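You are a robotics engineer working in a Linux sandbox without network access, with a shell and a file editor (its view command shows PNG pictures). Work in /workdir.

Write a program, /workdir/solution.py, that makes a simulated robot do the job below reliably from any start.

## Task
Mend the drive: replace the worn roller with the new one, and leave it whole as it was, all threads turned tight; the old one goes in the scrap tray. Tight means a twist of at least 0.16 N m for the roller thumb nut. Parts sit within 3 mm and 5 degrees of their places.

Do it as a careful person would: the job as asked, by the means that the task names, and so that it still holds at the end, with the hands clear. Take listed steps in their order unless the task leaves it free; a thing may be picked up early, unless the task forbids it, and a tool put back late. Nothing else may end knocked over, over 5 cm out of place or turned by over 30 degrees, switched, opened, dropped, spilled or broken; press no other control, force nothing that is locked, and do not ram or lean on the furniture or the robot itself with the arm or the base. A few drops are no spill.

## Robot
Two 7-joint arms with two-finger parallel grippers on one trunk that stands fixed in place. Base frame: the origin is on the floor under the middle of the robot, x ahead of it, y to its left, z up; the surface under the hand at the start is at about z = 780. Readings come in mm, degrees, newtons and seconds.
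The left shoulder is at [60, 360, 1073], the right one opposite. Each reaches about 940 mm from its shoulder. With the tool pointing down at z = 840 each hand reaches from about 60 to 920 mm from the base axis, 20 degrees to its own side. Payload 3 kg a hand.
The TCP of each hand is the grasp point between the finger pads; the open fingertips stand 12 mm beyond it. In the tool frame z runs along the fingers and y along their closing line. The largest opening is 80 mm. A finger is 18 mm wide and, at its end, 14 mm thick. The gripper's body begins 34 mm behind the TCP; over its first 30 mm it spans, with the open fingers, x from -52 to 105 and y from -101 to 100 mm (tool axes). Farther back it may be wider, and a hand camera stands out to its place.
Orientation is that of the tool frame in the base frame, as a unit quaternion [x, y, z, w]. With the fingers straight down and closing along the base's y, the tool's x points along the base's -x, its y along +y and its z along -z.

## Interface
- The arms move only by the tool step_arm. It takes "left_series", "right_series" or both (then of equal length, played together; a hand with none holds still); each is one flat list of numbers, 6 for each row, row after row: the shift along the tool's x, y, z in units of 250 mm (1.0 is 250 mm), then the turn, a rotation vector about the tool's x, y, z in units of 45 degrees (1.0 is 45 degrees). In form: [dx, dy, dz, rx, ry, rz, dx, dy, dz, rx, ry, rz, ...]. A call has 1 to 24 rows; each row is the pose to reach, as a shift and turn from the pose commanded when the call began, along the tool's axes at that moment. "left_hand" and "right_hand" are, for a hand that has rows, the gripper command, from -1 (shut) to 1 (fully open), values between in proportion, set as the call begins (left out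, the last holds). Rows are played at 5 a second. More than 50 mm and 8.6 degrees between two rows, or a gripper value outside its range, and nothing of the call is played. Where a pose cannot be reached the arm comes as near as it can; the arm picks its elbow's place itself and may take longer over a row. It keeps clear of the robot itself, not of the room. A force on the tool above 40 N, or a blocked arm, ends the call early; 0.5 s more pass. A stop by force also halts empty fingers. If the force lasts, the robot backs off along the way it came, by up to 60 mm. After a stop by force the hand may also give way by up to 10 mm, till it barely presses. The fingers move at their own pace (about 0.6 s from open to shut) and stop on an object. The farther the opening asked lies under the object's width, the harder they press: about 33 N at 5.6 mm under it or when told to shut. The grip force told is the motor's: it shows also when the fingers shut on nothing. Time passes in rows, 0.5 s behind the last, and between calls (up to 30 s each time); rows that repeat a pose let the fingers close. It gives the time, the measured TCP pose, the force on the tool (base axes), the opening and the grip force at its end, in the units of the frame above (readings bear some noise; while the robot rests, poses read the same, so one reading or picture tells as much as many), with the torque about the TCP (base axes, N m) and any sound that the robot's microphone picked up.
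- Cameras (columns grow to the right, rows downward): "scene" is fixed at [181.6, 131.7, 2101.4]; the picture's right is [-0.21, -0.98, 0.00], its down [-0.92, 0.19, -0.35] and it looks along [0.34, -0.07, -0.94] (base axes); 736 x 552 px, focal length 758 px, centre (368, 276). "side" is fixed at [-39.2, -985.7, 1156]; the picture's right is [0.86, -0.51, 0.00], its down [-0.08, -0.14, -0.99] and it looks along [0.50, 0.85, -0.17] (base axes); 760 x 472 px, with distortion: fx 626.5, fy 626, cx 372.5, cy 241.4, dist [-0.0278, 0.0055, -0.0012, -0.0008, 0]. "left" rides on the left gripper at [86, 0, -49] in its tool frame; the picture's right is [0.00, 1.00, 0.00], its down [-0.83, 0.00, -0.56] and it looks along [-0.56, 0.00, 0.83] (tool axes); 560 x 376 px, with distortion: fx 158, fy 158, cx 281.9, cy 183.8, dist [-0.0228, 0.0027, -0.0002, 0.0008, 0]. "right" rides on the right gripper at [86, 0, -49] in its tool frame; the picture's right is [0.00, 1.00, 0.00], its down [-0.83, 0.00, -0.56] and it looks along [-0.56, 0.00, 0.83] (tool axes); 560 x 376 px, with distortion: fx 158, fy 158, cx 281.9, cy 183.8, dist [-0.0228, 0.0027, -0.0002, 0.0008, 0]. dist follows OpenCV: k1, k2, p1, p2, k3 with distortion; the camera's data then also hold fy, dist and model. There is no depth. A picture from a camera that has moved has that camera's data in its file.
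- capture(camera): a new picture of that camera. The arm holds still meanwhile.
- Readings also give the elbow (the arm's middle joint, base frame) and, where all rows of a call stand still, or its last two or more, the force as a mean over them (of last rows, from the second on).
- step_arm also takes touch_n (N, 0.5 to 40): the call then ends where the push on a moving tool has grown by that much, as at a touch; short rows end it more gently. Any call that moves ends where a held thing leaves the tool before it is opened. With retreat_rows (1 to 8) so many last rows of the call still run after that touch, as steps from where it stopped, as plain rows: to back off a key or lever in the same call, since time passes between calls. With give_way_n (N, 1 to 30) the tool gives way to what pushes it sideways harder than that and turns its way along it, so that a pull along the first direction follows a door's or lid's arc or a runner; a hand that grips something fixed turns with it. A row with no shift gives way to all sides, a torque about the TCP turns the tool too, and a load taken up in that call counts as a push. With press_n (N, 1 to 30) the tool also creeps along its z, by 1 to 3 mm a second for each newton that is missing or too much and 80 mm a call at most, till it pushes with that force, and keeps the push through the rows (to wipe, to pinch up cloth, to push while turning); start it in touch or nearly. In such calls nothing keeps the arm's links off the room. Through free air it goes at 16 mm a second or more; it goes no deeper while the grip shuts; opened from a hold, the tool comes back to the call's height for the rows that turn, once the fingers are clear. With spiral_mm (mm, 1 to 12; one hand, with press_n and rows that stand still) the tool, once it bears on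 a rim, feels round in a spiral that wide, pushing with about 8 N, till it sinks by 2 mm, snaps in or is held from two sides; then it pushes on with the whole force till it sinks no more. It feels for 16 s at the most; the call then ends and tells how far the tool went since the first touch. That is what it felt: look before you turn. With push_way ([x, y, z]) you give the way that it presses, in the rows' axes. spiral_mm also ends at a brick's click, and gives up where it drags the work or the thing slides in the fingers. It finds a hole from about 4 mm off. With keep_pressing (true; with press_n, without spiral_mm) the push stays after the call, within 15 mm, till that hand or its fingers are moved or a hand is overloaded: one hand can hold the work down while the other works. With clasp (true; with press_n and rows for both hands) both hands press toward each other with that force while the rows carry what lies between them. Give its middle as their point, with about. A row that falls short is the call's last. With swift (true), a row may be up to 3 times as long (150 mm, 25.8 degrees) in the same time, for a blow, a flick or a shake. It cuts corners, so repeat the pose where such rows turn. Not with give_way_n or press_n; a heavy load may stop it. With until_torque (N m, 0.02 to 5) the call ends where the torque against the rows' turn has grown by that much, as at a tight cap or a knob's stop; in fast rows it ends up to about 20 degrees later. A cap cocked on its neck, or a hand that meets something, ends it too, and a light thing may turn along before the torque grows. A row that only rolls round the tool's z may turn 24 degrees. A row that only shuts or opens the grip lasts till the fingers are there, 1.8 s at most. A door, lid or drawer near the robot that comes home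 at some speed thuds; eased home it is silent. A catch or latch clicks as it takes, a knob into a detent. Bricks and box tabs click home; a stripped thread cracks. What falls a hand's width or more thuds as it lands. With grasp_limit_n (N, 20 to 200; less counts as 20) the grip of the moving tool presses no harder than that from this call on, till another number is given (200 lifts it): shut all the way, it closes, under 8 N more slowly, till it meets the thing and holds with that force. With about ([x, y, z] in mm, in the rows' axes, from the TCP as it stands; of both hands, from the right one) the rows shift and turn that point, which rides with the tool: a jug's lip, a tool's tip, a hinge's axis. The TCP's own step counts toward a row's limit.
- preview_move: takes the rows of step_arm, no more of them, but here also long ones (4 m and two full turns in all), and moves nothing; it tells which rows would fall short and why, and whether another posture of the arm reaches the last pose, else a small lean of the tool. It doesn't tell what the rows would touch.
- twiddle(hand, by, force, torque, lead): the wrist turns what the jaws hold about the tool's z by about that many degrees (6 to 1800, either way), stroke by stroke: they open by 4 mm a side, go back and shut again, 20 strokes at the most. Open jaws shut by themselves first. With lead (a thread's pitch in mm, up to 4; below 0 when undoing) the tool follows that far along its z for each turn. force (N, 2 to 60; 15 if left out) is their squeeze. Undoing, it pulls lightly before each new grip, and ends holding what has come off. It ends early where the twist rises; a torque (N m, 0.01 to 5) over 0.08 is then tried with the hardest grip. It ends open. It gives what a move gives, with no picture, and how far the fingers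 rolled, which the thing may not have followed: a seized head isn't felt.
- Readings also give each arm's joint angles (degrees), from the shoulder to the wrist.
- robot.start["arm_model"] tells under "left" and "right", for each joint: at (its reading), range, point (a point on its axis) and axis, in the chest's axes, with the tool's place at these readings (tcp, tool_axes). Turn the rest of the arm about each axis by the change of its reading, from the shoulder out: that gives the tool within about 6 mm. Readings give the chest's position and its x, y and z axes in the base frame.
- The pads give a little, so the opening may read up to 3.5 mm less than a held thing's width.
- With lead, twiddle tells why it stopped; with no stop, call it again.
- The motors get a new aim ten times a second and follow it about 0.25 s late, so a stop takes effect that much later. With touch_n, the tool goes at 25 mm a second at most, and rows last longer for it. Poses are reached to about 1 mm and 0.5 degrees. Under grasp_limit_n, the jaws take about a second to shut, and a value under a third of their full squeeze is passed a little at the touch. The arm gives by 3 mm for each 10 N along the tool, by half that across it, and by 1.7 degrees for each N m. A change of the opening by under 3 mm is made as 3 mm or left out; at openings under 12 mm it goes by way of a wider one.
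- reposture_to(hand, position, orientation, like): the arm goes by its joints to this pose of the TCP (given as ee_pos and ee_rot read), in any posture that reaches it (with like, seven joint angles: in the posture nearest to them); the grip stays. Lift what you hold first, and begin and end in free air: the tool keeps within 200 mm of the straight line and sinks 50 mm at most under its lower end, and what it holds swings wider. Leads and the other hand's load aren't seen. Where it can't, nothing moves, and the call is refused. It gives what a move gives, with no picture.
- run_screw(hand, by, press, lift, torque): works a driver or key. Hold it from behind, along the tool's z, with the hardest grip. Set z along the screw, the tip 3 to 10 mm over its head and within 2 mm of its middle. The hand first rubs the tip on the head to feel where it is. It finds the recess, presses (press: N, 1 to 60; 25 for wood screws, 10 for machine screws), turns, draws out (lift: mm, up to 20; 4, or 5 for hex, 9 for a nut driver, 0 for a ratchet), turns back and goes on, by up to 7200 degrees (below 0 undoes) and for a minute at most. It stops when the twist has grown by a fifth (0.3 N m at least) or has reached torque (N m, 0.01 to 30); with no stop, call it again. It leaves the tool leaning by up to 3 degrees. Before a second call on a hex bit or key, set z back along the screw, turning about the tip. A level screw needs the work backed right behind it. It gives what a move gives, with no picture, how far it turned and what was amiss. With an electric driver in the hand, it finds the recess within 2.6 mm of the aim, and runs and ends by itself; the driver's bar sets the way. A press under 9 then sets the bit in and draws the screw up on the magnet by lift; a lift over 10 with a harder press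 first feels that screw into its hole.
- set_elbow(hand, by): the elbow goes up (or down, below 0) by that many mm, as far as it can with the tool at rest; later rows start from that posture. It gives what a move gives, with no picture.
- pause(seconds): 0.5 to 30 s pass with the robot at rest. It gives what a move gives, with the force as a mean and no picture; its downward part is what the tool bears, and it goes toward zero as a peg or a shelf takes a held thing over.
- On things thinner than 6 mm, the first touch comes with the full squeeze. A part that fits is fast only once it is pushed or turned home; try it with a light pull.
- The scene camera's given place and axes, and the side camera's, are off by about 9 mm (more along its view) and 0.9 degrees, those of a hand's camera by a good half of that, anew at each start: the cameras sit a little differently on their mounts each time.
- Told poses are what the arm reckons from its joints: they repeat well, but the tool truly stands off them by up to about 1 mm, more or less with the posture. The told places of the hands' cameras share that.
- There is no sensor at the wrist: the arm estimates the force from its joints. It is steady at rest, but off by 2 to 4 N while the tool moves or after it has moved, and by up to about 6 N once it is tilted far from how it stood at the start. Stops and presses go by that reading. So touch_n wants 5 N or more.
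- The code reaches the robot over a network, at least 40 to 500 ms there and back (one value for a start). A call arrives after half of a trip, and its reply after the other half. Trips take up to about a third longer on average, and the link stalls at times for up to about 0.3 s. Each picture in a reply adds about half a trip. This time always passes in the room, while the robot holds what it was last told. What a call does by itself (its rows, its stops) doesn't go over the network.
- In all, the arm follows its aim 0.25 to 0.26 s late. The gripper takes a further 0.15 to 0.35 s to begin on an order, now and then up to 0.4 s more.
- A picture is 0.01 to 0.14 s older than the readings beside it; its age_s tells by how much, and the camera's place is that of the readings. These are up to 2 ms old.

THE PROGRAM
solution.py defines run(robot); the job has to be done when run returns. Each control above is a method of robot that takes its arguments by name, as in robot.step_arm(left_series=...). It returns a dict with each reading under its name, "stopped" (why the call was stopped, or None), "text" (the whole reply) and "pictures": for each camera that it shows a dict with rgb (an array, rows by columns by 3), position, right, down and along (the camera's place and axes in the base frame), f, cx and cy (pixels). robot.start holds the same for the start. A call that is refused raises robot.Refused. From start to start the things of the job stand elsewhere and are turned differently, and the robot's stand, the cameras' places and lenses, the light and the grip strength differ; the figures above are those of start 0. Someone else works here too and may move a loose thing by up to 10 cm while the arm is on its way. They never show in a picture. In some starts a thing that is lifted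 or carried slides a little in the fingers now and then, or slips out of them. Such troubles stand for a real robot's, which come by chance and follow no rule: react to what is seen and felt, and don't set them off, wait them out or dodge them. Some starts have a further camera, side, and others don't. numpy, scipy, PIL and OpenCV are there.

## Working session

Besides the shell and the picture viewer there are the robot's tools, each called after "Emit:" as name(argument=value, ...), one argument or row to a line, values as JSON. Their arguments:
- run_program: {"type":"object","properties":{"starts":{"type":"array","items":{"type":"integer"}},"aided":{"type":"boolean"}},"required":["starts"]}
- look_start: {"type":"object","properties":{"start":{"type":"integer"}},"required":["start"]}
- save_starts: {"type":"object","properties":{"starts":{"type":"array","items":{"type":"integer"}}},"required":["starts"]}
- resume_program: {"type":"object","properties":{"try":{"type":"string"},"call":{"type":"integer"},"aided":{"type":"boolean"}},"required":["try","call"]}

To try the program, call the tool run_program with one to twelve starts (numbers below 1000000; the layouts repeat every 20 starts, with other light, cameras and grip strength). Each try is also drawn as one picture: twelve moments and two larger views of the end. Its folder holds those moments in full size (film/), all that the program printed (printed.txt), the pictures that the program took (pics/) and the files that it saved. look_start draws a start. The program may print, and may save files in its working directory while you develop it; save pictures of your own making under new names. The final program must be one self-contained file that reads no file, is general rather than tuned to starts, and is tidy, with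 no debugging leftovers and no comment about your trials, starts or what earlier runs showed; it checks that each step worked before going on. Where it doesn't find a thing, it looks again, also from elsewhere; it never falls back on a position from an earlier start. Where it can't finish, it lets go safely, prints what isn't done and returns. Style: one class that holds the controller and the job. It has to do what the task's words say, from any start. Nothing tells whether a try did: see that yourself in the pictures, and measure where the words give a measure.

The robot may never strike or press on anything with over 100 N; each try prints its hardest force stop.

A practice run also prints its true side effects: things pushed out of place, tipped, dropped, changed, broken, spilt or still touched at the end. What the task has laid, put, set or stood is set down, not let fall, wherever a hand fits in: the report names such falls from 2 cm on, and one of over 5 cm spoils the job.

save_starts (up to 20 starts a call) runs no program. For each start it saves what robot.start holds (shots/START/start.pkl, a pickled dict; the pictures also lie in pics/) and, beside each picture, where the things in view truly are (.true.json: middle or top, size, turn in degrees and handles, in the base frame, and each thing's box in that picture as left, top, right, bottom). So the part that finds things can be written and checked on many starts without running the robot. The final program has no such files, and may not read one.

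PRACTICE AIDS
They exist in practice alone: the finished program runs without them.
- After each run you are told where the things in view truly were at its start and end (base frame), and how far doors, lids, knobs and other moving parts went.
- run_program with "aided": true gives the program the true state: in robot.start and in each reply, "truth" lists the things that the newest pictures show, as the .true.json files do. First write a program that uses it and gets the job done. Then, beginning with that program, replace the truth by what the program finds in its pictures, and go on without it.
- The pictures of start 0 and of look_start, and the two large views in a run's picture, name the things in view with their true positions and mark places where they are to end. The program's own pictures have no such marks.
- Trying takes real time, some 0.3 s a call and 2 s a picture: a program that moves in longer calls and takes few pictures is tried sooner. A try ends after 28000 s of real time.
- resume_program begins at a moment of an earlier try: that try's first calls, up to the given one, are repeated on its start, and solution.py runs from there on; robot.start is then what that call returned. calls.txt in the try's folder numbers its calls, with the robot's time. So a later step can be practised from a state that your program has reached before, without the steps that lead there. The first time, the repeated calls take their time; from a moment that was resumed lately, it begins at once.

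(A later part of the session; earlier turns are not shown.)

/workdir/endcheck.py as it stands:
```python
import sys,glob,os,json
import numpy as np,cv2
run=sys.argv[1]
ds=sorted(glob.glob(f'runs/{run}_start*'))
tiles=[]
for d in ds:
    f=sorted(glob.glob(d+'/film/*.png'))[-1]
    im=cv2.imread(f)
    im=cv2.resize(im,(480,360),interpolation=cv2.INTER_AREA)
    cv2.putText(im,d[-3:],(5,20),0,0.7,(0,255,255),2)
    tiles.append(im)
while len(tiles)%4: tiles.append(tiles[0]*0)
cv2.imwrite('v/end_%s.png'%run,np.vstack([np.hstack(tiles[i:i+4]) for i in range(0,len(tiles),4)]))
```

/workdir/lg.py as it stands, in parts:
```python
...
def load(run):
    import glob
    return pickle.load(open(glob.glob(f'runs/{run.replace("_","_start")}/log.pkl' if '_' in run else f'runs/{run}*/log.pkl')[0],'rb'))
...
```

View /workdir/v/end_021.png

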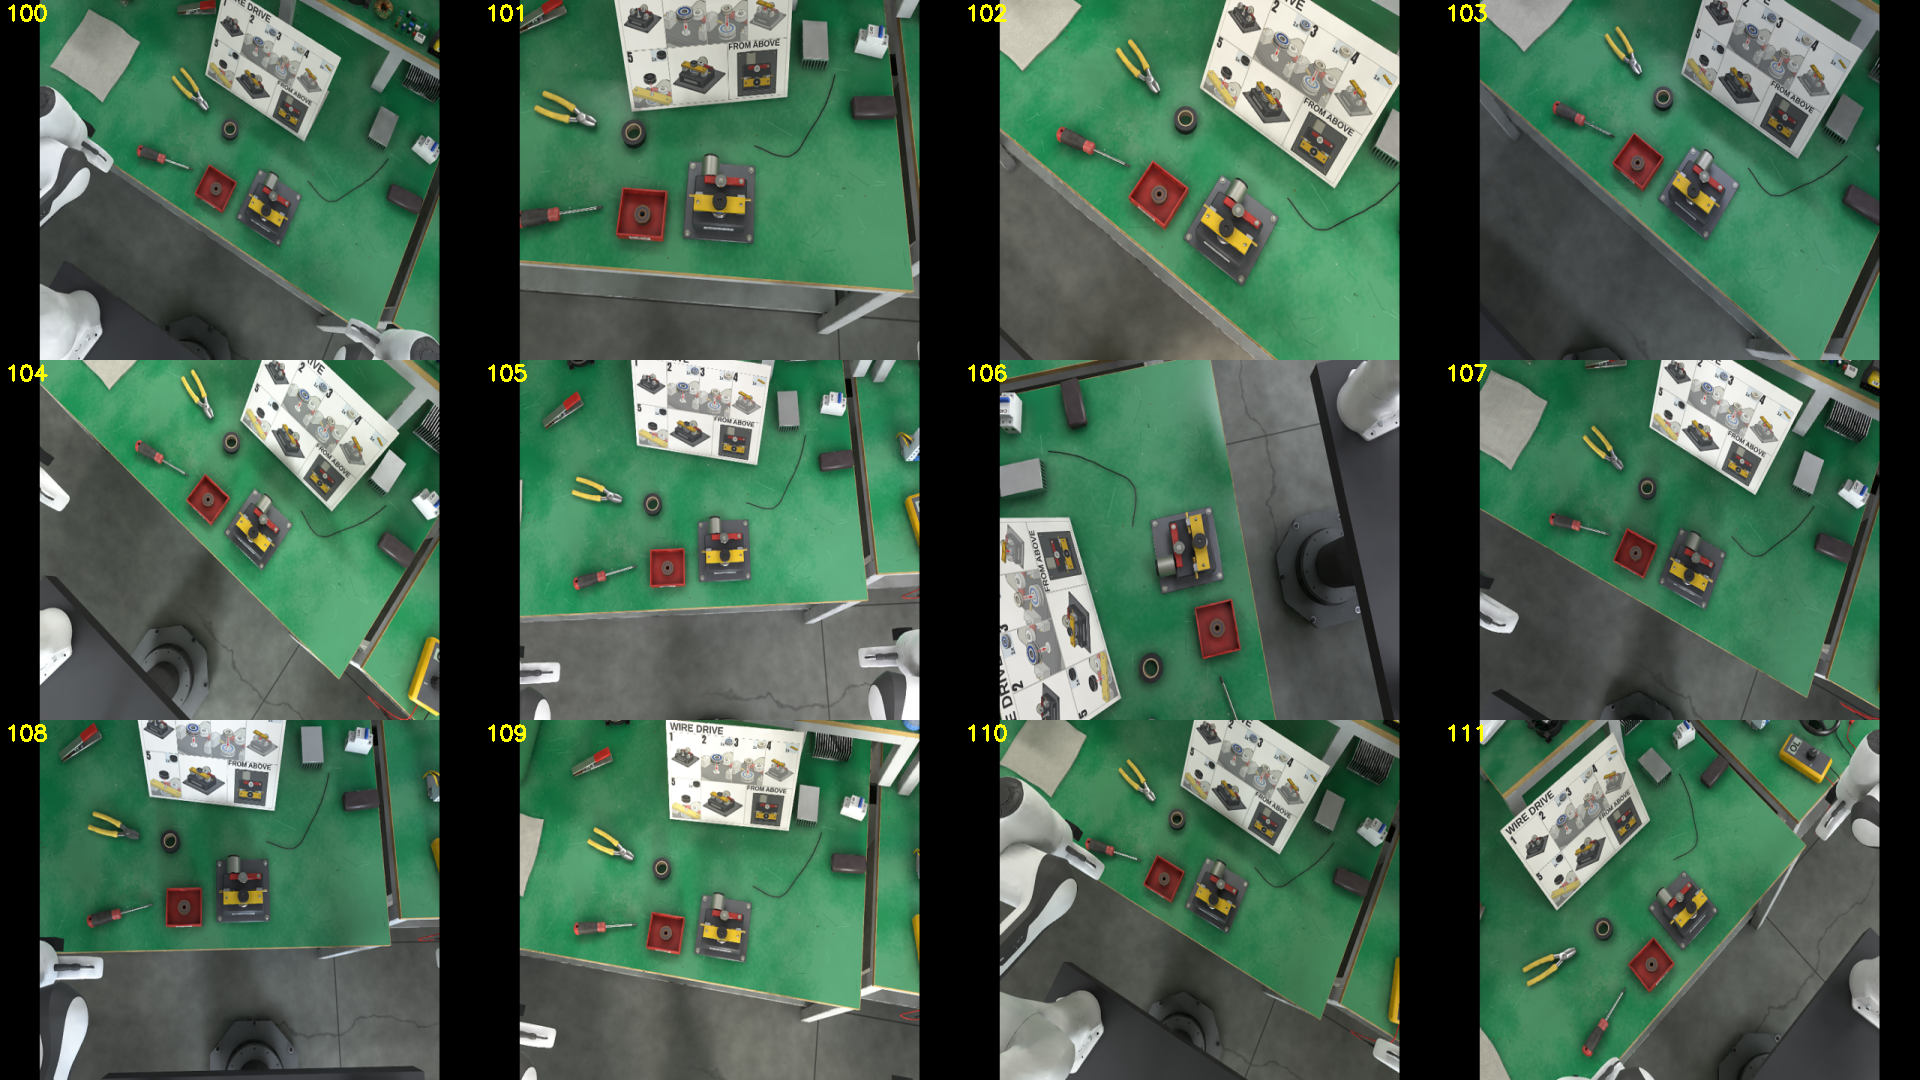

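```bash
cd /workdir && cat > picks.py <<'E'
"""From the camera poses of a run's pictures: the sequence of low (grip-height) TCP places."""
import sys,glob,json,os
import numpy as np
def tcp(j):
    right,down,along=map(np.array,(j['right'],j['down'],j['along']))
    x=-0.826*down-0.564*along; z=-0.564*down+0.826*along
    return np.array(j['position'])-86*x+49*z, z
for d in sorted(glob.glob(f'runs/{sys.argv[1]}_start*')):
    seq=[]
    for f in sorted(glob.glob(d+'/pics/*.json')):
        b=os.path.basename(f)
        if b.startswith('000') or not('left' in b or 'right' in b) or 'true' in b: continue
        p,z=tcp(json.load(open(f)))
        seq.append((b[:-5],p))
    shaft=[p for b,p in seq if 870<p[2]<880][0]
    out=[]
    for i,(b,p) in enumerate(seq):
        on=np.linalg.norm(p[:2]-shaft[:2])<5
        if on and p[2]<886: out.append('%s:S%d'%(b[:3],round(p[2]-780)))
        elif not on and p[2]<801: out.append('%s:%sB(%d,%d,%d)'%(b[:3],'L' if 'left' in b else '',*(p[:2]-shaft[:2]),p[2]-780))
        elif p[2]>1010 and int(b[:3])>60: out.append('far')
    print(d[-3:],len(seq),' '.join(o.split(':')[-1] if len(sys.argv)<3 else o for o in out))
E
python picks.py 021
```

```text
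100 93 S96 S99 S102 S105 S103 S86 S96 S78 S90 S66 B(15,-135,16) B(19,-128,16) S69 B(-34,-177,13) S78 B(-68,-281,13) S86 B(9,-199,16) S104 S102 S99 S96 S96
101 91 S96 S100 S102 S104 S86 S97 S79 S89 S65 B(-55,-178,16) S66 B(83,-149,14) B(52,-109,16) S80 B(9,-259,13) S86 B(9,-160,16) S104 S100 S97 S95 S97 S96
102 82 S96 S99 S101 S105 S103 S85 S96 S78 S90 S66 B(53,-133,16) S66 B(-16,-151,13) S78 B(3,-289,13) S86 B(11,-190,15) S103 S102 S99 S97 S97
103 82 S96 S99 S101 S104 S86 S97 S79 S89 S65 B(-98,22,15) S66 B(-21,-149,13) S90 S77 B(0,-290,13) S85 B(10,-191,16) S104 S102 S98 S97 S96
104 83 S96 S99 S101 S104 S103 S85 S97 S79 S89 S64 B(-27,-209,15) S92 S65 B(-20,-276,13) S78 B(42,-263,13) S85 B(25,-164,14) S103 S100 S99 S96 S96
105 82 S95 S99 S100 S103 S85 S95 S78 S88 S64 B(42,-175,15) S65 B(-12,-172,12) S90 S77 B(65,-277,13) S85 B(0,-224,15) S103 S101 S98 S96 S96
106 82 S96 S98 S101 S105 S103 S84 S96 S78 S89 S66 B(31,-182,15) S65 B(-29,-143,13) S77 B(11,-286,12) S85 B(-29,-195,15) S103 S101 S98 S95 S96
107 88 S96 S99 S101 S102 S103 S85 S96 S78 S88 S64 B(-50,-226,14) S65 B(-24,-150,12) S89 S76 B(72,-326,13) S85 B(11,-190,14) S103 S99 S99 S95 S96
108 84 S96 S98 S102 S104 S105 S87 S97 S78 far far S89 S65 B(42,-268,15) S65 B(70,-206,13) S77 B(-34,-190,14) S87 B(25,-157,16) S104 S101 S99 S96 S96
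109 87 S96 S98 S100 S105 S104 S85 S97 S78 S89 S65 B(18,-193,14) S65 B(108,-314,14) S78 B(-45,-189,13) S85 B(7,-258,15) S103 S101 S98 S96 S96
110 89 S95 S98 S102 S103 S86 S97 S78 S89 S65 B(-61,-144,16) S66 B(47,-145,13) S77 B(1,-286,14) S86 B(62,-126,15) S104 S102 S98 S96 S95
111 86 S95 S97 S102 S103 S86 S96 S78 S90 S66 B(97,-162,15) S65 B(-15,-151,12) S77 B(10,-291,13) S85 B(10,-191,15) S103 S101 S98 S96 S96
```

Emit:
run_program(
  starts=[112,113,114,115,116,117,118,119,120,121,122,123],
)

```text
start 112: the program ran to its end; ended at 919 s after 377 calls; force stops 0; side effects: none; picture: runs/022_start112/film.png
truly, at the start (base frame, mm): new roller middle [584.0, -25.0, 790.0], turned 90.0 degrees; roller keeper middle [651.0, -50.0, 856.0], turned -90.0 degrees; roller thumb nut middle [651.0, -50.0, 869.0], turned -90.0 degrees; worn roller middle [651.0, -50.0, 837.0], turned -90.0 degrees; scrap tray top [640.0, 135.0, 784.0], turned -90.0 degrees; scrap tray middle [640.0, 135.0, 793.0], turned -90.0 degrees; cross screwdriver middle [630.0, 335.0, 795.0], turned -77.0 degrees; insulating tape middle [824.0, 183.0, 789.0], turned -111.0 degrees; pliers middle [859.0, 371.0, 788.0], turned -108.0 degrees; hook-up wire middle [878.0, -263.0, 781.0]
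truly, at the end (base frame, mm): new roller middle [651.0, -50.0, 837.0], turned 92.0 degrees; roller spacer middle [651.0, -50.0, 848.0], turned -70.0 degrees; roller keeper middle [652.0, -50.0, 856.0], turned -90.0 degrees; roller thumb nut middle [651.0, -50.0, 869.0], turned -94.0 degrees; worn roller middle [639.0, 134.0, 791.0], turned -89.0 degrees; scrap tray top [640.0, 136.0, 784.0], turned -90.0 degrees; cross screwdriver middle [630.0, 335.0, 795.0], turned -77.0 degrees
truly, parts that move: circuit breaker lever turns from 0 (shut) to 50 (open) degrees: -0 at the start, -0 to -0 on the way, -0 at the end
The new roller is fitted, the thumb nut is tight and the worn roller lies in the scrap tray.

start 113: the program ran to its end; ended at 774 s after 341 calls; force stops 0; side effects: none; picture: runs/022_start113/film.png
truly, at the start (base frame, mm): new roller middle [644.0, -149.0, 787.0], turned -93.0 degrees; roller spacer middle [551.0, 0.0, 848.0], turned -90.0 degrees; roller keeper middle [551.0, 0.0, 856.0], turned -90.0 degrees; roller thumb nut middle [551.0, 0.0, 869.0], turned -90.0 degrees; worn roller middle [551.0, 0.0, 837.0], turned -90.0 degrees; scrap tray top [540.0, 185.0, 784.0], turned -90.0 degrees; scrap tray middle [540.0, 185.0, 793.0], turned -90.0 degrees; cross screwdriver middle [530.0, 385.0, 795.0], turned -77.0 degrees; insulating tape middle [723.0, 233.0, 789.0], turned -111.0 degrees; hook-up wire middle [778.0, -213.0, 781.0]
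truly, at the end (base frame, mm): new roller middle [551.0, 0.0, 837.0], turned -171.0 degrees; roller spacer middle [552.0, 0.0, 848.0], turned -90.0 degrees; roller keeper middle [551.0, 0.0, 856.0], turned -90.0 degrees; roller thumb nut middle [551.0, 0.0, 869.0], turned -94.0 degrees; worn roller middle [541.0, 185.0, 791.0], turned -90.0 degrees; scrap tray top [540.0, 185.0, 784.0], turned -90.0 degrees; cross screwdriver middle [530.0, 385.0, 795.0], turned -77.0 degrees; scrap tray middle [540.0, 185.0, 793.0], turned -90.0 degrees; pliers middle [759.0, 421.0, 788.0], turned -108.0 degrees
truly, parts that move: circuit breaker lever turns from 0 (shut) to 50 (open) degrees: -0 at the start, -0 to -0 on the way, -0 at the end
The new roller is fitted, the thumb nut is tight and the worn roller lies in the scrap tray.

start 114: the program ran to its end; ended at 788 s after 369 calls; force stops 0; side effects: none; picture: runs/022_start114/film.png
truly, at the start (base frame, mm): new roller middle [663.0, -218.0, 787.0], turned -40.0 degrees; roller keeper middle [601.0, -50.0, 856.0], turned -90.0 degrees; roller thumb nut middle [601.0, -50.0, 869.0], turned -90.0 degrees; worn roller middle [601.0, -50.0, 837.0], turned -90.0 degrees; scrap tray top [590.0, 135.0, 784.0], turned -90.0 degrees; scrap tray middle [590.0, 135.0, 793.0], turned -90.0 degrees; insulating tape middle [774.0, 183.0, 789.0], turned -111.0 degrees; cross screwdriver middle [580.0, 335.0, 795.0], turned -77.0 degrees; drive leaflet middle [958.0, 28.0, 913.0], turned -90.0 degrees; pliers middle [809.0, 371.0, 788.0], turned -108.0 degrees
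truly, at the end (base frame, mm): new roller middle [601.0, -50.0, 837.0], turned -40.0 degrees; roller spacer middle [601.0, -50.0, 848.0], turned -90.0 degrees; roller keeper middle [601.0, -50.0, 856.0], turned -90.0 degrees; roller thumb nut middle [601.0, -50.0, 869.0], turned -102.0 degrees; worn roller middle [588.0, 134.0, 791.0], turned -90.0 degrees; scrap tray top [590.0, 135.0, 784.0], turned -90.0 degrees; cross screwdriver middle [580.0, 335.0, 795.0], turned -77.0 degrees
truly, parts that move: circuit breaker lever turns from 0 (shut) to 50 (open) degrees: -0 at the start, -0 to -0 on the way, -0 at the end
The new roller is fitted, the thumb nut is tight and the worn roller lies in the scrap tray.

start 115: the program ran to its end; ended at 824 s after 345 calls; force stops 0; side effects: none; picture: runs/022_start115/film.png
truly, at the start (base frame, mm): new roller middle [633.0, -140.0, 787.0], turned 56.0 degrees; roller keeper middle [651.0, 0.0, 856.0], turned -90.0 degrees; roller thumb nut middle [651.0, 0.0, 869.0], turned -90.0 degrees; worn roller middle [651.0, 0.0, 837.0], turned -90.0 degrees; scrap tray top [640.0, 185.0, 784.0], turned -90.0 degrees; scrap tray middle [640.0, 185.0, 793.0], turned -90.0 degrees; cross screwdriver middle [630.0, 385.0, 795.0], turned -77.0 degrees; insulating tape middle [824.0, 233.0, 789.0], turned -111.0 degrees; hook-up wire middle [878.0, -213.0, 781.0]
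truly, at the end (base frame, mm): new roller middle [651.0, 0.0, 837.0], turned -14.0 degrees; roller spacer middle [651.0, 0.0, 848.0], turned -79.0 degrees; roller keeper middle [652.0, 0.0, 856.0], turned -90.0 degrees; roller thumb nut middle [651.0, 0.0, 869.0], turned -91.0 degrees; worn roller middle [642.0, 185.0, 791.0], turned -90.0 degrees; scrap tray top [640.0, 185.0, 784.0], turned -90.0 degrees; cross screwdriver middle [630.0, 385.0, 795.0], turned -77.0 degrees; scrap tray middle [640.0, 185.0, 793.0], turned -90.0 degrees
truly, parts that move: circuit breaker lever turns from 0 (shut) to 50 (open) degrees: -0 at the start, -0 to -0 on the way, -0 at the end
The new roller is fitted, the thumb nut is tight and the worn roller lies in the scrap tray.

start 116: the program ran to its end; ended at 842 s after 359 calls; force stops 0; side effects: none; picture: runs/022_start116/film.png
truly, at the start (base frame, mm): new roller middle [662.0, -70.0, 787.0], turned -78.0 degrees; roller spacer middle [601.0, 100.0, 848.0], turned -90.0 degrees; roller keeper middle [601.0, 100.0, 856.0], turned -90.0 degrees; roller thumb nut middle [601.0, 100.0, 869.0], turned -90.0 degrees; worn roller middle [601.0, 100.0, 837.0], turned -90.0 degrees; scrap tray top [590.0, 285.0, 784.0], turned -90.0 degrees; scrap tray middle [590.0, 285.0, 793.0], turned -90.0 degrees; cross screwdriver middle [580.0, 485.0, 795.0], turned -77.0 degrees; insulating tape middle [774.0, 333.0, 789.0], turned -111.0 degrees; hook-up wire middle [828.0, -113.0, 781.0]; pliers middle [809.0, 521.0, 788.0], turned -108.0 degrees; bit case middle [880.0, -295.0, 794.0], turned -85.0 degrees
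truly, at the end (base frame, mm): new roller middle [601.0, 100.0, 837.0], turned -137.0 degrees; roller spacer middle [602.0, 100.0, 848.0], turned -76.0 degrees; roller keeper middle [601.0, 100.0, 856.0], turned -90.0 degrees; roller thumb nut middle [601.0, 100.0, 869.0], turned -151.0 degrees; worn roller middle [590.0, 284.0, 791.0], turned -90.0 degrees; scrap tray top [590.0, 285.0, 784.0], turned -90.0 degrees; cross screwdriver middle [580.0, 485.0, 795.0], turned -77.0 degrees; scrap tray middle [590.0, 285.0, 793.0], turned -90.0 degrees
truly, parts that move: circuit breaker lever turns from 0 (shut) to 50 (open) degrees: -0 at the start, -0 to -0 on the way, -0 at the end
The new roller is fitted, the thumb nut is tight and the worn roller lies in the scrap tray.

start 117: the program ran to its end; ended at 862 s after 350 calls; force stops 0; side effects: none; picture: runs/022_start117/film.png
truly, at the start (base frame, mm): new roller middle [808.0, -235.0, 787.0], turned -79.0 degrees; roller keeper middle [701.0, -50.0, 856.0], turned -90.0 degrees; roller thumb nut middle [701.0, -50.0, 869.0], turned -90.0 degrees; worn roller middle [701.0, -50.0, 837.0], turned -90.0 degrees; scrap tray top [690.0, 135.0, 784.0], turned -90.0 degrees; scrap tray middle [690.0, 135.0, 793.0], turned -90.0 degrees; cross screwdriver middle [680.0, 335.0, 795.0], turned -77.0 degrees
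truly, at the end (base frame, mm): new roller middle [701.0, -50.0, 837.0], turned -79.0 degrees; roller keeper middle [701.0, -51.0, 856.0], turned -90.0 degrees; roller thumb nut middle [701.0, -50.0, 869.0], turned -91.0 degrees; worn roller middle [690.0, 135.0, 791.0], turned -90.0 degrees; scrap tray top [691.0, 135.0, 784.0], turned -90.0 degrees; cross screwdriver middle [680.0, 335.0, 795.0], turned -77.0 degrees
truly, parts that move: circuit breaker lever turns from 0 (shut) to 50 (open) degrees: -0 at the start, -0 to -0 on the way, -0 at the end
The new roller is fitted, the thumb nut is tight and the worn roller lies in the scrap tray.

start 118: the program ran to its end; ended at 759 s after 347 calls; force stops 0; side effects: none; picture: runs/022_start118/film.png
truly, at the start (base frame, mm): new roller middle [703.0, -197.0, 787.0], turned 83.0 degrees; roller spacer middle [751.0, -50.0, 848.0], turned -90.0 degrees; roller keeper middle [751.0, -50.0, 856.0], turned -90.0 degrees; roller thumb nut middle [751.0, -50.0, 869.0], turned -90.0 degrees; worn roller middle [751.0, -50.0, 837.0], turned -90.0 degrees; scrap tray top [740.0, 135.0, 784.0], turned -90.0 degrees; scrap tray middle [740.0, 135.0, 793.0], turned -90.0 degrees; cross screwdriver middle [730.0, 335.0, 795.0], turned -77.0 degrees; insulating tape middle [923.0, 183.0, 789.0], turned -111.0 degrees
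truly, at the end (base frame, mm): new roller middle [751.0, -50.0, 837.0], turned 43.0 degrees; roller spacer middle [751.0, -50.0, 848.0], turned -90.0 degrees; roller keeper middle [752.0, -50.0, 856.0], turned -90.0 degrees; roller thumb nut middle [751.0, -50.0, 869.0], turned 90.0 degrees; worn roller middle [740.0, 136.0, 791.0], turned -90.0 degrees; scrap tray top [740.0, 135.0, 784.0], turned -90.0 degrees; scrap tray middle [740.0, 135.0, 793.0], turned -90.0 degrees; insulating tape middle [923.0, 183.0, 789.0], turned -111.0 degrees; cross screwdriver middle [730.0, 335.0, 795.0], turned -77.0 degrees; pliers middle [959.0, 371.0, 788.0], turned -108.0 degrees; drive leaflet middle [1170.0, 14.0, 913.0], turned -85.0 degrees
truly, parts that move: circuit breaker lever turns from 0 (shut) to 50 (open) degrees: -0 at the start, -0 to -0 on the way, -0 at the end
The new roller is fitted, the thumb nut is tight and the worn roller lies in the scrap tray.

start 119: the program ran to its end; ended at 793 s after 358 calls; force stops 0; side effects: none; picture: runs/022_start119/film.png
truly, at the start (base frame, mm): new roller middle [719.0, -332.0, 787.0], turned 152.0 degrees; roller spacer middle [701.0, -50.0, 848.0], turned -90.0 degrees; roller keeper middle [701.0, -50.0, 856.0], turned -90.0 degrees; roller thumb nut middle [701.0, -50.0, 869.0], turned -90.0 degrees; worn roller middle [701.0, -50.0, 837.0], turned -90.0 degrees; scrap tray top [690.0, 135.0, 784.0], turned -90.0 degrees; scrap tray middle [690.0, 135.0, 793.0], turned -90.0 degrees; cross screwdriver middle [680.0, 335.0, 795.0], turned -77.0 degrees; insulating tape middle [873.0, 183.0, 789.0], turned -111.0 degrees
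truly, at the end (base frame, mm): new roller middle [701.0, -50.0, 837.0], turned 152.0 degrees; roller spacer middle [701.0, -49.0, 848.0], turned -79.0 degrees; roller keeper middle [702.0, -50.0, 856.0], turned -90.0 degrees; roller thumb nut middle [701.0, -50.0, 869.0], turned -91.0 degrees; worn roller middle [689.0, 135.0, 791.0], turned -89.0 degrees; scrap tray top [690.0, 135.0, 784.0], turned -90.0 degrees; cross screwdriver middle [680.0, 335.0, 795.0], turned -77.0 degrees
truly, parts that move: circuit breaker lever turns from 0 (shut) to 50 (open) degrees: -0 at the start, -0 to -0 on the way, -0 at the end
The new roller is fitted, the thumb nut is tight and the worn roller lies in the scrap tray.

start 120: the program ran to its end; ended at 840 s after 345 calls; force stops 0; side effects: none; picture: runs/022_start120/film.png
truly, at the start (base frame, mm): new roller middle [616.0, -185.0, 787.0], turned 161.0 degrees; roller spacer middle [601.0, -50.0, 848.0], turned -90.0 degrees; roller keeper middle [601.0, -50.0, 856.0], turned -90.0 degrees; roller thumb nut middle [601.0, -50.0, 869.0], turned -90.0 degrees; worn roller middle [601.0, -50.0, 837.0], turned -90.0 degrees; scrap tray top [590.0, 135.0, 784.0], turned -90.0 degrees; scrap tray middle [590.0, 135.0, 793.0], turned -90.0 degrees; cross screwdriver middle [580.0, 335.0, 795.0], turned -77.0 degrees; insulating tape middle [774.0, 183.0, 789.0], turned -111.0 degrees
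truly, at the end (base frame, mm): new roller middle [601.0, -50.0, 837.0], turned 81.0 degrees; roller spacer middle [601.0, -50.0, 848.0], turned -90.0 degrees; roller keeper middle [601.0, -51.0, 856.0], turned -90.0 degrees; roller thumb nut middle [601.0, -50.0, 869.0], turned -91.0 degrees; worn roller middle [590.0, 135.0, 791.0], turned -90.0 degrees; scrap tray top [591.0, 135.0, 784.0], turned -90.0 degrees; cross screwdriver middle [580.0, 335.0, 795.0], turned -77.0 degrees
truly, parts that move: circuit breaker lever turns from 0 (shut) to 50 (open) degrees: -0 at the start, -0 to -0 on the way, -0 at the end
The new roller is fitted, the thumb nut is tight and the worn roller lies in the scrap tray.

start 121: the program ran to its end; ended at 845 s after 377 calls; force stops 0; side effects: none; picture: runs/022_start121/film.png
truly, at the start (base frame, mm): new roller middle [645.0, -229.0, 787.0], turned 134.0 degrees; roller keeper middle [701.0, -50.0, 856.0], turned -90.0 degrees; roller thumb nut middle [701.0, -50.0, 869.0], turned -90.0 degrees; worn roller middle [701.0, -50.0, 837.0], turned -90.0 degrees; scrap tray top [690.0, 135.0, 784.0], turned -90.0 degrees; scrap tray middle [690.0, 135.0, 793.0], turned -90.0 degrees; cross screwdriver middle [680.0, 335.0, 795.0], turned -77.0 degrees
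truly, at the end (base frame, mm): new roller middle [701.0, -50.0, 837.0], turned 134.0 degrees; roller spacer middle [701.0, -50.0, 848.0], turned -89.0 degrees; roller keeper middle [701.0, -50.0, 856.0], turned -90.0 degrees; roller thumb nut middle [701.0, -50.0, 869.0], turned -172.0 degrees; worn roller middle [690.0, 136.0, 791.0], turned -90.0 degrees; scrap tray top [691.0, 135.0, 784.0], turned -90.0 degrees; cross screwdriver middle [680.0, 335.0, 795.0], turned -77.0 degrees
truly, parts that move: circuit breaker lever turns from 0 (shut) to 50 (open) degrees: -0 at the start, -0 to -0 on the way, -0 at the end
The new roller is fitted, the thumb nut is tight and the worn roller lies in the scrap tray.

start 122: the program ran to its end; ended at 789 s after 360 calls; force stops 0; side effects: none; picture: runs/022_start122/film.png
truly, at the start (base frame, mm): new roller middle [655.0, -232.0, 787.0], turned -54.0 degrees; roller spacer middle [601.0, -100.0, 848.0], turned -90.0 degrees; roller keeper middle [601.0, -100.0, 856.0], turned -90.0 degrees; roller thumb nut middle [601.0, -100.0, 869.0], turned -90.0 degrees; worn roller middle [601.0, -100.0, 837.0], turned -90.0 degrees; scrap tray top [590.0, 85.0, 784.0], turned -90.0 degrees; insulating tape middle [774.0, 133.0, 789.0], turned -111.0 degrees; scrap tray middle [590.0, 85.0, 793.0], turned -90.0 degrees; cross screwdriver middle [580.0, 285.0, 795.0], turned -77.0 degrees; pliers middle [809.0, 321.0, 788.0], turned -108.0 degrees; drive leaflet middle [957.0, -61.0, 913.0], turned -92.0 degrees; hook-up wire middle [828.0, -313.0, 781.0]
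truly, at the end (base frame, mm): new roller middle [601.0, -100.0, 837.0], turned -144.0 degrees; roller spacer middle [601.0, -100.0, 848.0], turned -102.0 degrees; roller keeper middle [601.0, -101.0, 856.0], turned -90.0 degrees; roller thumb nut middle [601.0, -100.0, 869.0], turned 99.0 degrees; worn roller middle [591.0, 85.0, 791.0], turned -90.0 degrees; scrap tray top [591.0, 85.0, 784.0], turned -90.0 degrees; cross screwdriver middle [580.0, 285.0, 795.0], turned -77.0 degrees
truly, parts that move: circuit breaker lever turns from 0 (shut) to 50 (open) degrees: -0 at the start, -0 to -0 on the way, -0 at the end
The new roller is fitted, the thumb nut is tight and the worn roller lies in the scrap tray.

start 123: the program ran to its end; ended at 893 s after 356 calls; force stops 0; side effects: none; picture: runs/022_start123/film.png
truly, at the start (base frame, mm): new roller middle [603.0, 22.0, 787.0], turned 98.0 degrees; roller keeper middle [701.0, 0.0, 856.0], turned -90.0 degrees; roller thumb nut middle [701.0, 0.0, 869.0], turned -90.0 degrees; worn roller middle [701.0, 0.0, 837.0], turned -90.0 degrees; scrap tray top [690.0, 185.0, 784.0], turned -90.0 degrees; scrap tray middle [690.0, 185.0, 793.0], turned -90.0 degrees; cross screwdriver middle [680.0, 385.0, 795.0], turned -77.0 degrees; insulating tape middle [874.0, 233.0, 789.0], turned -111.0 degrees
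truly, at the end (base frame, mm): new roller middle [701.0, 0.0, 837.0], turned 98.0 degrees; roller keeper middle [700.0, 0.0, 856.0], turned -90.0 degrees; roller thumb nut middle [701.0, 0.0, 869.0], turned -93.0 degrees; worn roller middle [690.0, 185.0, 791.0], turned -90.0 degrees; scrap tray top [691.0, 184.0, 784.0], turned -90.0 degrees; cross screwdriver middle [680.0, 385.0, 795.0], turned -77.0 degrees
truly, parts that move: circuit breaker lever turns from 0 (shut) to 50 (open) degrees: -0 at the start, -0 to -0 on the way, -0 at the end
The new roller is fitted, the thumb nut is tight and the worn roller lies in the scrap tray.
```

```bash
cd /workdir && python picks.py 022; python endcheck.py 022; for d in runs/01[345]_start*; do echo "== $d"; grep -E "twist|twiddle|held thumb|in hand thumb|stud" $d/notes.txt | tail -12 | cut -c1-230 | grep -E "twist|stud|in hand" | sed -E 's/\| tcp.*//' | tail -7; done 2>/dev/null | head -150
```

```text
112 90 S95 S99 S102 S105 S103 S84 S96 S79 S89 S66 B(-66,24,15) B(41,-148,15) S92 S65 B(17,-250,12) S77 B(-49,-190,13) S85 B(10,-191,15) S103 S101 S98 S94 S95
113 82 S95 S97 S100 S104 S103 S85 S96 S77 S89 S65 B(93,-148,15) S66 B(-19,-150,12) S77 B(0,-287,13) S87 B(11,-189,14) S103 S100 S98 S96 S95
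114 87 S96 S98 S103 S104 S103 S85 S95 S77 S90 S66 B(98,-216,15) S66 B(-18,-150,13) S77 B(8,-289,13) S85 B(5,-190,15) S104 S102 S99 S97 S95
115 82 S95 S97 S101 S104 S103 S85 S96 S79 S88 S65 B(-18,-139,14) S65 B(50,-155,12) S77 B(0,-294,12) S85 B(10,-197,15) S103 S101 S99 S96 S96
116 85 S95 S97 S101 S104 S104 S86 S97 S78 S88 S64 B(60,-170,15) S92 S65 B(-3,-155,13) S79 B(10,-302,12) S88 B(2,-202,16) S104 S102 S98 S98 S96 S96
117 82 S96 S99 S103 S105 S103 S86 S97 S79 S89 S64 B(106,-184,15) S66 B(-13,-150,14) S78 B(1,-287,14) S86 B(11,-189,16) S104 S103 S99 S95 S96
118 81 S96 S99 S101 S104 S86 S96 S78 S90 S65 B(-47,-145,16) S66 B(-56,-210,13) S78 B(2,-286,13) S86 B(10,-189,15) S104 S101 S99 S98 S97
119 82 S95 S98 S102 S104 S104 S86 S97 S78 S88 S64 B(17,-281,14) S65 B(-21,-149,13) S78 B(77,-193,14) S86 B(7,-189,15) S104 S100 S98 S95 S96
120 82 S95 S98 S102 S104 S103 S85 S96 S78 S90 S66 B(15,-135,14) S65 B(-35,-178,12) S76 B(8,-297,13) S85 B(9,-197,15) S103 S101 S99 S97 S95
121 87 S96 S99 S102 S105 S103 S85 S97 S78 S89 S64 B(-56,-178,15) S66 B(45,-146,14) S78 B(8,-290,13) S85 B(53,-144,16) S104 S102 S99 S96 S96
122 87 S96 S99 S101 S104 S86 S98 S78 far far S90 S66 B(53,-131,16) S66 B(-16,-150,13) S77 B(10,-289,13) B(18,-288,13) S87 B(10,-189,16) S104 S102 S98 S97 S96
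123 82 S95 S98 S102 S104 S103 S85 S96 S78 S87 S64 B(-99,21,15) S65 B(-16,-150,12) S77 B(0,-287,13) S85 B(9,-190,14) S103 S100 S96 S95 S94
== runs/013_start5
 703 #77 r stud thumb nut [701.1 -50.3 874.7] h-0.1 t0.0 q0.83 | true [701 -50 874] -89.0 0 
 760 #78 r stud thumb nut [701.1 -50.4 872.2] h-0.1 t0.0 q0.86 | true [701 -50 871] -89.0 0 
 817 #79 r stud thumb nut [701.  -50.4 869.5] h-0.1 t0.0 q0.86 | true [701 -50 869] -79.0 0 
 832 #79 r twiddle 
 833 #80 r stud thumb nut [701.  -50.3 869.7] h-0.1 t0.0 q0.87 | true [701 -50 869] -86.0 0 
 843 #81 r stud thumb nut [701.  -50.4 869.4] h-0.1 t0.0 q0.76 | true [701 -50 869] -86.0 0 
 853 #81 r twist 0.07 [0.   0.22 0.51 0.4 ] 
== runs/013_start6
 570 #75 r in hand thumb nut [ 600.2 -100.3  876.8] h-0.3 t0.2 q0.79 | true [ 601 -100  876] 90.0 0 
 626 #76 r stud thumb nut [ 600.5 -100.4  874.2] h0.0 t0.0 q0.80 | true [ 601 -100  874] 89.0 0 
 682 #77 r stud thumb nut [ 600.6 -100.4  871.6] h0.0 t0.0 q0.79 | true [ 601 -100  871] 88.0 0 
 747 #77 r twiddle 
 748 #78 r stud thumb nut [ 600.7 -100.6  869. ] h0.0 t0.0 q0.88 | true [ 601 -100  869] 94.0 0 
 757 #79 r stud thumb nut [ 600.5 -100.5  868.8] h0.0 t0.0 q0.75 | true [ 601 -100  869] 94.0 0 
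 766 #79 r twist 0.01 [0.   0.24 0.48 0.5 ] 
== runs/013_start7
 641 #87 r in hand thumb nut [700.3  50.1 877.4] h-69.9 t0.3 q0.84 | true [701  50 876] -99.0 0 
 694 #88 r stud thumb nut [700.6  50.  875. ] h-0.0 t0.0 q0.80 | true [701  50 874] -101.0 0 
 751 #89 r stud thumb nut [700.6  50.  872.2] h-0.0 t0.0 q0.85 | true [701  50 871] -102.0 0 
 814 #89 r twiddle 
 815 #90 r stud thumb nut [700.6  49.7 869.7] h-0.0 t0.0 q0.81 | true [701  50 869] -96.0 0 
 824 #91 r stud thumb nut [700.5  49.9 869.8] h-0.0 t0.0 q0.85 | true [701  50 869] -96.0 0 
 835 #91 r twist 0.10 [0.   0.3  0.19 0.25 0.47 0.26] 
== runs/014_start10
 613 #75 r in hand thumb nut [550.9  99.9 876.4] h0.5 t0.4 q0.75 | true [551 100 876] -101.0 0 
 668 #76 r stud thumb nut [551.  100.2 874. ] h0.1 t0.0 q0.67 | true [551 100 874] -102.0 0 
 725 #77 r stud thumb nut [550.9 100.1 871.6] h0.1 t0.0 q0.70 | true [551 100 871] -102.0 0 
 790 #77 r twiddle 
 790 #78 r stud thumb nut [550.7 100.2 868.9] h0.1 t0.0 q0.74 | true [551 100 869] -98.0 0 
 800 #79 r stud thumb nut [550.9 100.2 868.9] h0.1 t0.0 q0.67 | true [551 100 869] -98.0 0 
 807 #79 r twist 0.01 [0.   0.37 0.25] 
== runs/014_start11
 522 #74 r in hand thumb nut [601.  -49.7 876.7] h0.2 t0.1 q0.95 | true [601 -50 876] 90.0 0 
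 577 #75 r stud thumb nut [601.1 -49.8 874.1] h0.1 t0.0 q0.92 | true [601 -50 874] 90.0 0 
 633 #76 r stud thumb nut [601.  -49.8 871.5] h0.1 t0.0 q0.90 | true [601 -50 871] 90.0 0 
 696 #76 r twiddle 
 696 #77 r stud thumb nut [600.9 -49.7 868.6] h0.1 t0.0 q0.85 | true [601 -50 869] 95.0 0 
 704 #78 r stud thumb nut [601.1 -49.8 869. ] h0.1 t0.0 q0.82 | true [601 -50 869] 95.0 0 
 714 #78 r twist -0.01 [0.   0.22 0.24 0.4  0.25] 
== runs/014_start14
 597 #76 r in hand thumb nut [600.8 -50.1 877.3] h0.5 t0.7 q0.75 | true [601 -50 876] -101.0 0 
 653 #77 r stud thumb nut [601.5 -50.1 874.5] h0.3 t0.0 q0.75 | true [601 -50 874] -102.0 0 
 710 #78 r stud thumb nut [601.4 -50.2 872.2] h0.3 t0.0 q0.76 | true [601 -50 871] -103.0 0 
 775 #78 r twiddle 
 776 #79 r stud thumb nut [601.2 -50.2 869.5] h0.3 t0.0 q0.84 | true [601 -50 869] -100.0 0 
 785 #80 r stud thumb nut [601.4 -50.1 869.4] h0.3 t0.0 q0.74 | true [601 -50 869] -100.0 0 
 794 #80 r twist 0.16 [0.   0.47 0.43] 
== runs/014_start15
 538 #74 r in hand thumb nut [651.8   0.1 877.8] h-0.3 t0.5 q0.70 | true [651   0 876] 90.0 0 
 592 #75 r stud thumb nut [651.9   0.2 875.3] h0.1 t0.0 q0.67 | true [651   0 874] 91.0 0 
 648 #76 r stud thumb nut [651.9   0.2 872.9] h0.1 t0.0 q0.72 | true [651   0 871] 90.0 0 
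 714 #76 r twiddle 
 715 #77 r stud thumb nut [651.7   0.3 870.3] h0.1 t0.0 q0.73 | true [651   0 869] 96.0 0 
 723 #78 r stud thumb nut [651.8   0.2 870. ] h0.1 t0.0 q0.62 | true [651   0 869] 96.0 0 
 730 #78 r twist 0.01 [0.   0.36 0.4 ] 
== runs/014_start17
 689 #79 r in hand thumb nut [701.1 -50.  876.9] h0.5 t0.4 q0.90 | true [701 -50 876] -103.0 0 
 744 #80 r stud thumb nut [700.9 -49.8 874.3] h0.1 t0.0 q0.84 | true [701 -50 874] -103.0 0 
 800 #81 r stud thumb nut [701.  -49.9 872. ] h0.1 t0.0 q0.86 | true [701 -50 871] -104.0 0 
 865 #81 r twiddle 
 866 #82 r stud thumb nut [701.  -49.9 869.1] h0.1 t0.0 q0.88 | true [701 -50 869] -101.0 0 
 876 #83 r stud thumb nut [701.  -49.9 869.4] h0.1 t0.0 q0.84 | true [701 -50 869] -101.0 0 
 885 #83 r twist -0.12 [0.   0.56 0.3 ] 
== runs/014_start19
 560 #76 r in hand thumb nut [700.9 -49.8 877. ] h0.0 t0.3 q0.76 | true [701 -50 876] -102.0 0 
 615 #77 r stud thumb nut [700.5 -50.  874.7] h0.1 t0.0 q0.73 | true [701 -50 874] -103.0 0 
 672 #78 r stud thumb nut [700.5 -50.  872. ] h0.1 t0.0 q0.76 | true [701 -50 871] -103.0 0 
 736 #78 r twiddle 
 737 #79 r stud thumb nut [700.6 -50.1 869.3] h0.1 t0.0 q0.77 | true [701 -50 869] -100.0 0 
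 745 #80 r stud thumb nut [700.4 -50.  869.5] h0.1 t0.0 q0.74 | true [701 -50 869] -100.0 0 
 755 #80 r twist 0.01 [0.   0.4  0.19 0.11 0.36 0.49] 
== runs/014_start8
 610 #74 r in hand thumb nut [601.   49.7 876.9] h-0.0 t0.4 q0.93 | true [601  50 876] 98.0 0 
 664 #75 r stud thumb nut [601.1  49.6 874.4] h0.2 t0.0 q0.86 | true [601  50 874] 100.0 0 
 721 #76 r stud thumb nut [601.1  49.8 871.6] h0.2 t0.0 q0.88 | true [601  50 871] 100.0 0 
 788 #76 r twiddle 
 788 #77 r stud thumb nut [601.1  49.6 869.3] h0.2 t0.0 q0.85 | true [601  50 869] 98.0 0 
 798 #78 r stud thumb nut [601.1  49.7 869. ] h0.2 t0.0 q0.84 | true [601  50 869] 98.0 0 
 809 #78 r twist 0.00 [0.   0.62 0.33] 
== runs/014_start9
 572 #75 r in hand thumb nut [751.2  -0.2 876.5] h-0.2 t0.1 q0.77 | true [751   0 876] -92.0 0 
 626 #76 r stud thumb nut [751.2  -0.2 874. ] h0.0 t0.0 q0.75 | true [751   0 874] -92.0 0 
 683 #77 r stud thumb nut [751.2  -0.2 871.5] h0.0 t0.0 q0.76 | true [751   0 871] -92.0 0 
 748 #77 r twiddle 
 748 #78 r stud thumb nut [751.2  -0.1 868.8] h0.0 t0.0 q0.80 | true [751   0 869] -87.0 0 
 756 #79 r stud thumb nut [751.2  -0.1 868.9] h0.0 t0.0 q0.77 | true [751   0 869] -87.0 0 
 770 #79 r twist 0.11 [0.   0.34 0.23 0.75 0.12 0.05 0.3  0.46] 
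== runs/015_start20
 594 #75 r in hand thumb nut [600.4 -50.7 876.2] h-0.3 t0.5 q0.67 | true [601 -50 876] -101.0 0 
 650 #76 r stud thumb nut [600.4 -50.  873.4] h0.1 t0.0 q0.71 | true [601 -50 874] -102.0 0 
 707 #77 r stud thumb nut [600.4 -50.  871.1] h0.1 t0.0 q0.71 | true [601 -50 871] -102.0 0 
 772 #77 r twiddle 
 773 #78 r stud thumb nut [600.4 -50.2 868.5] h0.1 t0.0 q0.76 | true [601 -50 869] -100.0 0 
 782 #79 r stud thumb nut [600.3 -50.1 868.6] h0.1 t0.0 q0.73 | true [601 -50 869] -100.0 0 
 789 #79 r twist -0.05 [0.   0.44 0.28] 
== runs/015_start21
 623 #81 r in hand thumb nut [700.6 -51.  877.3] h0.1 t0.6 q0.64 | true [701 -50 876] -92.0 0 
 678 #82 r stud thumb nut [701.4 -50.9 874.7] h0.1 t0.0 q0.69 | true [701 -50 874] -93.0 0 
 735 #83 r stud thumb nut [701.4 -50.9 872.2] h0.1 t0.0 q0.69 | true [701 -50 871] -93.0 0 
 801 #83 r twiddle 
 802 #84 r stud thumb nut [701.3 -51.  869.5] h0.1 t0.0 q0.86 | true [701 -50 869] -90.0 0 
 811 #85 r stud thumb nut [701.5 -51.1 869.6] h0.1 t0.0 q0.70 | true [701 -50 869] -90.0 0 
 820 #85 r twist -0.11 [0.   0.15 0.4  0.47] 
== runs/015_start22
 528 #74 r in hand thumb nut [601.5 -99.9 876.9] h-0.0 t0.4 q0.75 | true [ 601 -100  876] 90.0 0 
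 584 #75 r stud thumb nut [ 601.6 -100.1  873.9] h-0.2 t0.0 q0.79 | true [ 601 -100  874] 90.0 0 
 641 #76 r stud thumb nut [ 601.6 -100.1  871.5] h-0.2 t0.0 q0.79 | true [ 601 -100  871] 89.0 0 
 706 #76 r twiddle 
 706 #77 r stud thumb nut [ 601.7 -100.3  869.1] h-0.2 t0.0 q0.77 | true [ 601 -100  869] 96.0 0 
 715 #78 r stud thumb nut [ 601.6 -100.2  869.1] h-0.2 t0.0 q0.79 | true [ 601 -100  869] 96.0 0 
 723 #78 r twist -0.06 [0.   0.22 0.63 0.36] 
== runs/015_start23
 652 #83 r in hand thumb nut [700.9   0.1 877. ] h-0.0 t0.4 q0.86 | true [701   0 876] -96.0 0 
 706 #84 r stud thumb nut [701.5  -0.2 874.2] h0.0 t0.0 q0.78 | true [701   0 874] -98.0 0 
 761 #85 r stud thumb nut [701.5  -0.2 871.9] h0.0 t0.0 q0.79 | true [701   0 871] -101.0 0 
 824 #85 r twiddle 
 825 #86 r stud thumb nut [701.2  -0.2 869.3] h0.0 t0.0 q0.82 | true [701   0 869] -96.0 0 
 836 #87 r stud thumb nut [701.5  -0.4 869.1] h0.0 t0.0 q0.80 | true [701   0 869] -96.0 0 
 847 #87 r twist 0.07 [0.   0.09 0.19 0.48 0.41] 
== runs/015_start24
 570 #75 r in hand thumb nut [700.3  -0.1 877.3] h-69.5 t0.5 q0.73 | true [701   0 876] -99.0 0 
 624 #76 r stud thumb nut [701.2  -0.6 874.7] h0.2 t0.0 q0.70 | true [701   0 874] -101.0 0 
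 679 #77 r stud thumb nut [701.3  -0.4 871.9] h0.2 t0.0 q0.67 | true [701   0 871] -102.0 0 
 742 #77 r twiddle 
 743 #78 r stud thumb nut [700.9  -0.5 869.9] h0.2 t0.0 q0.81 | true [701   0 869] -97.0 0 
 751 #79 r stud thumb nut [701.2  -0.5 869.5] h0.2 t0.0 q0.71 | true [701   0 869] -97.0 0 
 762 #79 r twist -0.02 [0.   0.29 0.17 0.1  0.42 0.4 ] 
== runs/015_start25
 565 #75 r in hand thumb nut [701.  -50.3 876.7] h-0.1 t0.1 q0.85 | true [701 -50 876] -101.0 0 
 621 #76 r stud thumb nut [701.2 -50.1 874.1] h0.3 t0.0 q0.83 | true [701 -50 874] -102.0 0 
 677 #77 r stud thumb nut [701.2 -50.2 871.7] h0.3 t0.0 q0.82 | true [701 -50 871] -103.0 0 
 741 #77 r twiddle 
 741 #78 r stud thumb nut [701.  -50.2 869.4] h0.3 t0.0 q0.84 | true [701 -50 869] -101.0 0 
 751 #79 r stud thumb nut [701.2 -50.3 869.4] h0.3 t0.0 q0.74 | true [701 -50 869] -101.0 0 
 757 #79 r twist 0.16 [0.   0.47 0.46] 
== runs/015_start26
 595 #86 r in hand thumb nut [ 600.7 -100.3  877. ] h0.3 t0.2 q0.85 | true [ 601 -100  876] -102.0 0 
 649 #87 r stud thumb nut [ 601.2 -100.4  874.4] h0.2 t0.0 q0.83 | true [ 601 -100  874] -103.0 0 
 708 #88 r stud thumb nut [ 601.2 -100.2  872.2] h0.2 t0.0 q0.76 | true [ 601 -100  871] -104.0 0 
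 772 #88 r twiddle 
 773 #89 r stud thumb nut [ 601.  -100.2  869.5] h0.2 t0.0 q0.78 | true [ 601 -100  869] -100.0 0 
 781 #90 r stud thumb nut [ 601.2 -100.   869.4] h0.2 t0.0 q0.80 | true [ 601 -100  869] -100.0 0 
 788 #90 r twist -0.13 [0.   0.33 0.45] 
== runs/015_start27
 668 #85 r in hand thumb nut [700.6  49.8 877.3] h-79.7 t0.2 q0.77 | true [701  50 876] 121.0 0 
 723 #86 r stud thumb nut [701.2  49.9 874.2] h0.1 t0.0 q0.74 | true [701  50 874] 123.0 0 
 779 #87 r stud thumb nut [701.2  50.  871.7] h0.1 t0.0 q0.69 | true [701  50 871] 123.0 0 
 845 #87 r twiddle 
 846 #88 r stud thumb nut [701.1  50.  869.2] h0.1 t0.0 q0.78 | true [701  50 869] 122.0 0 
```

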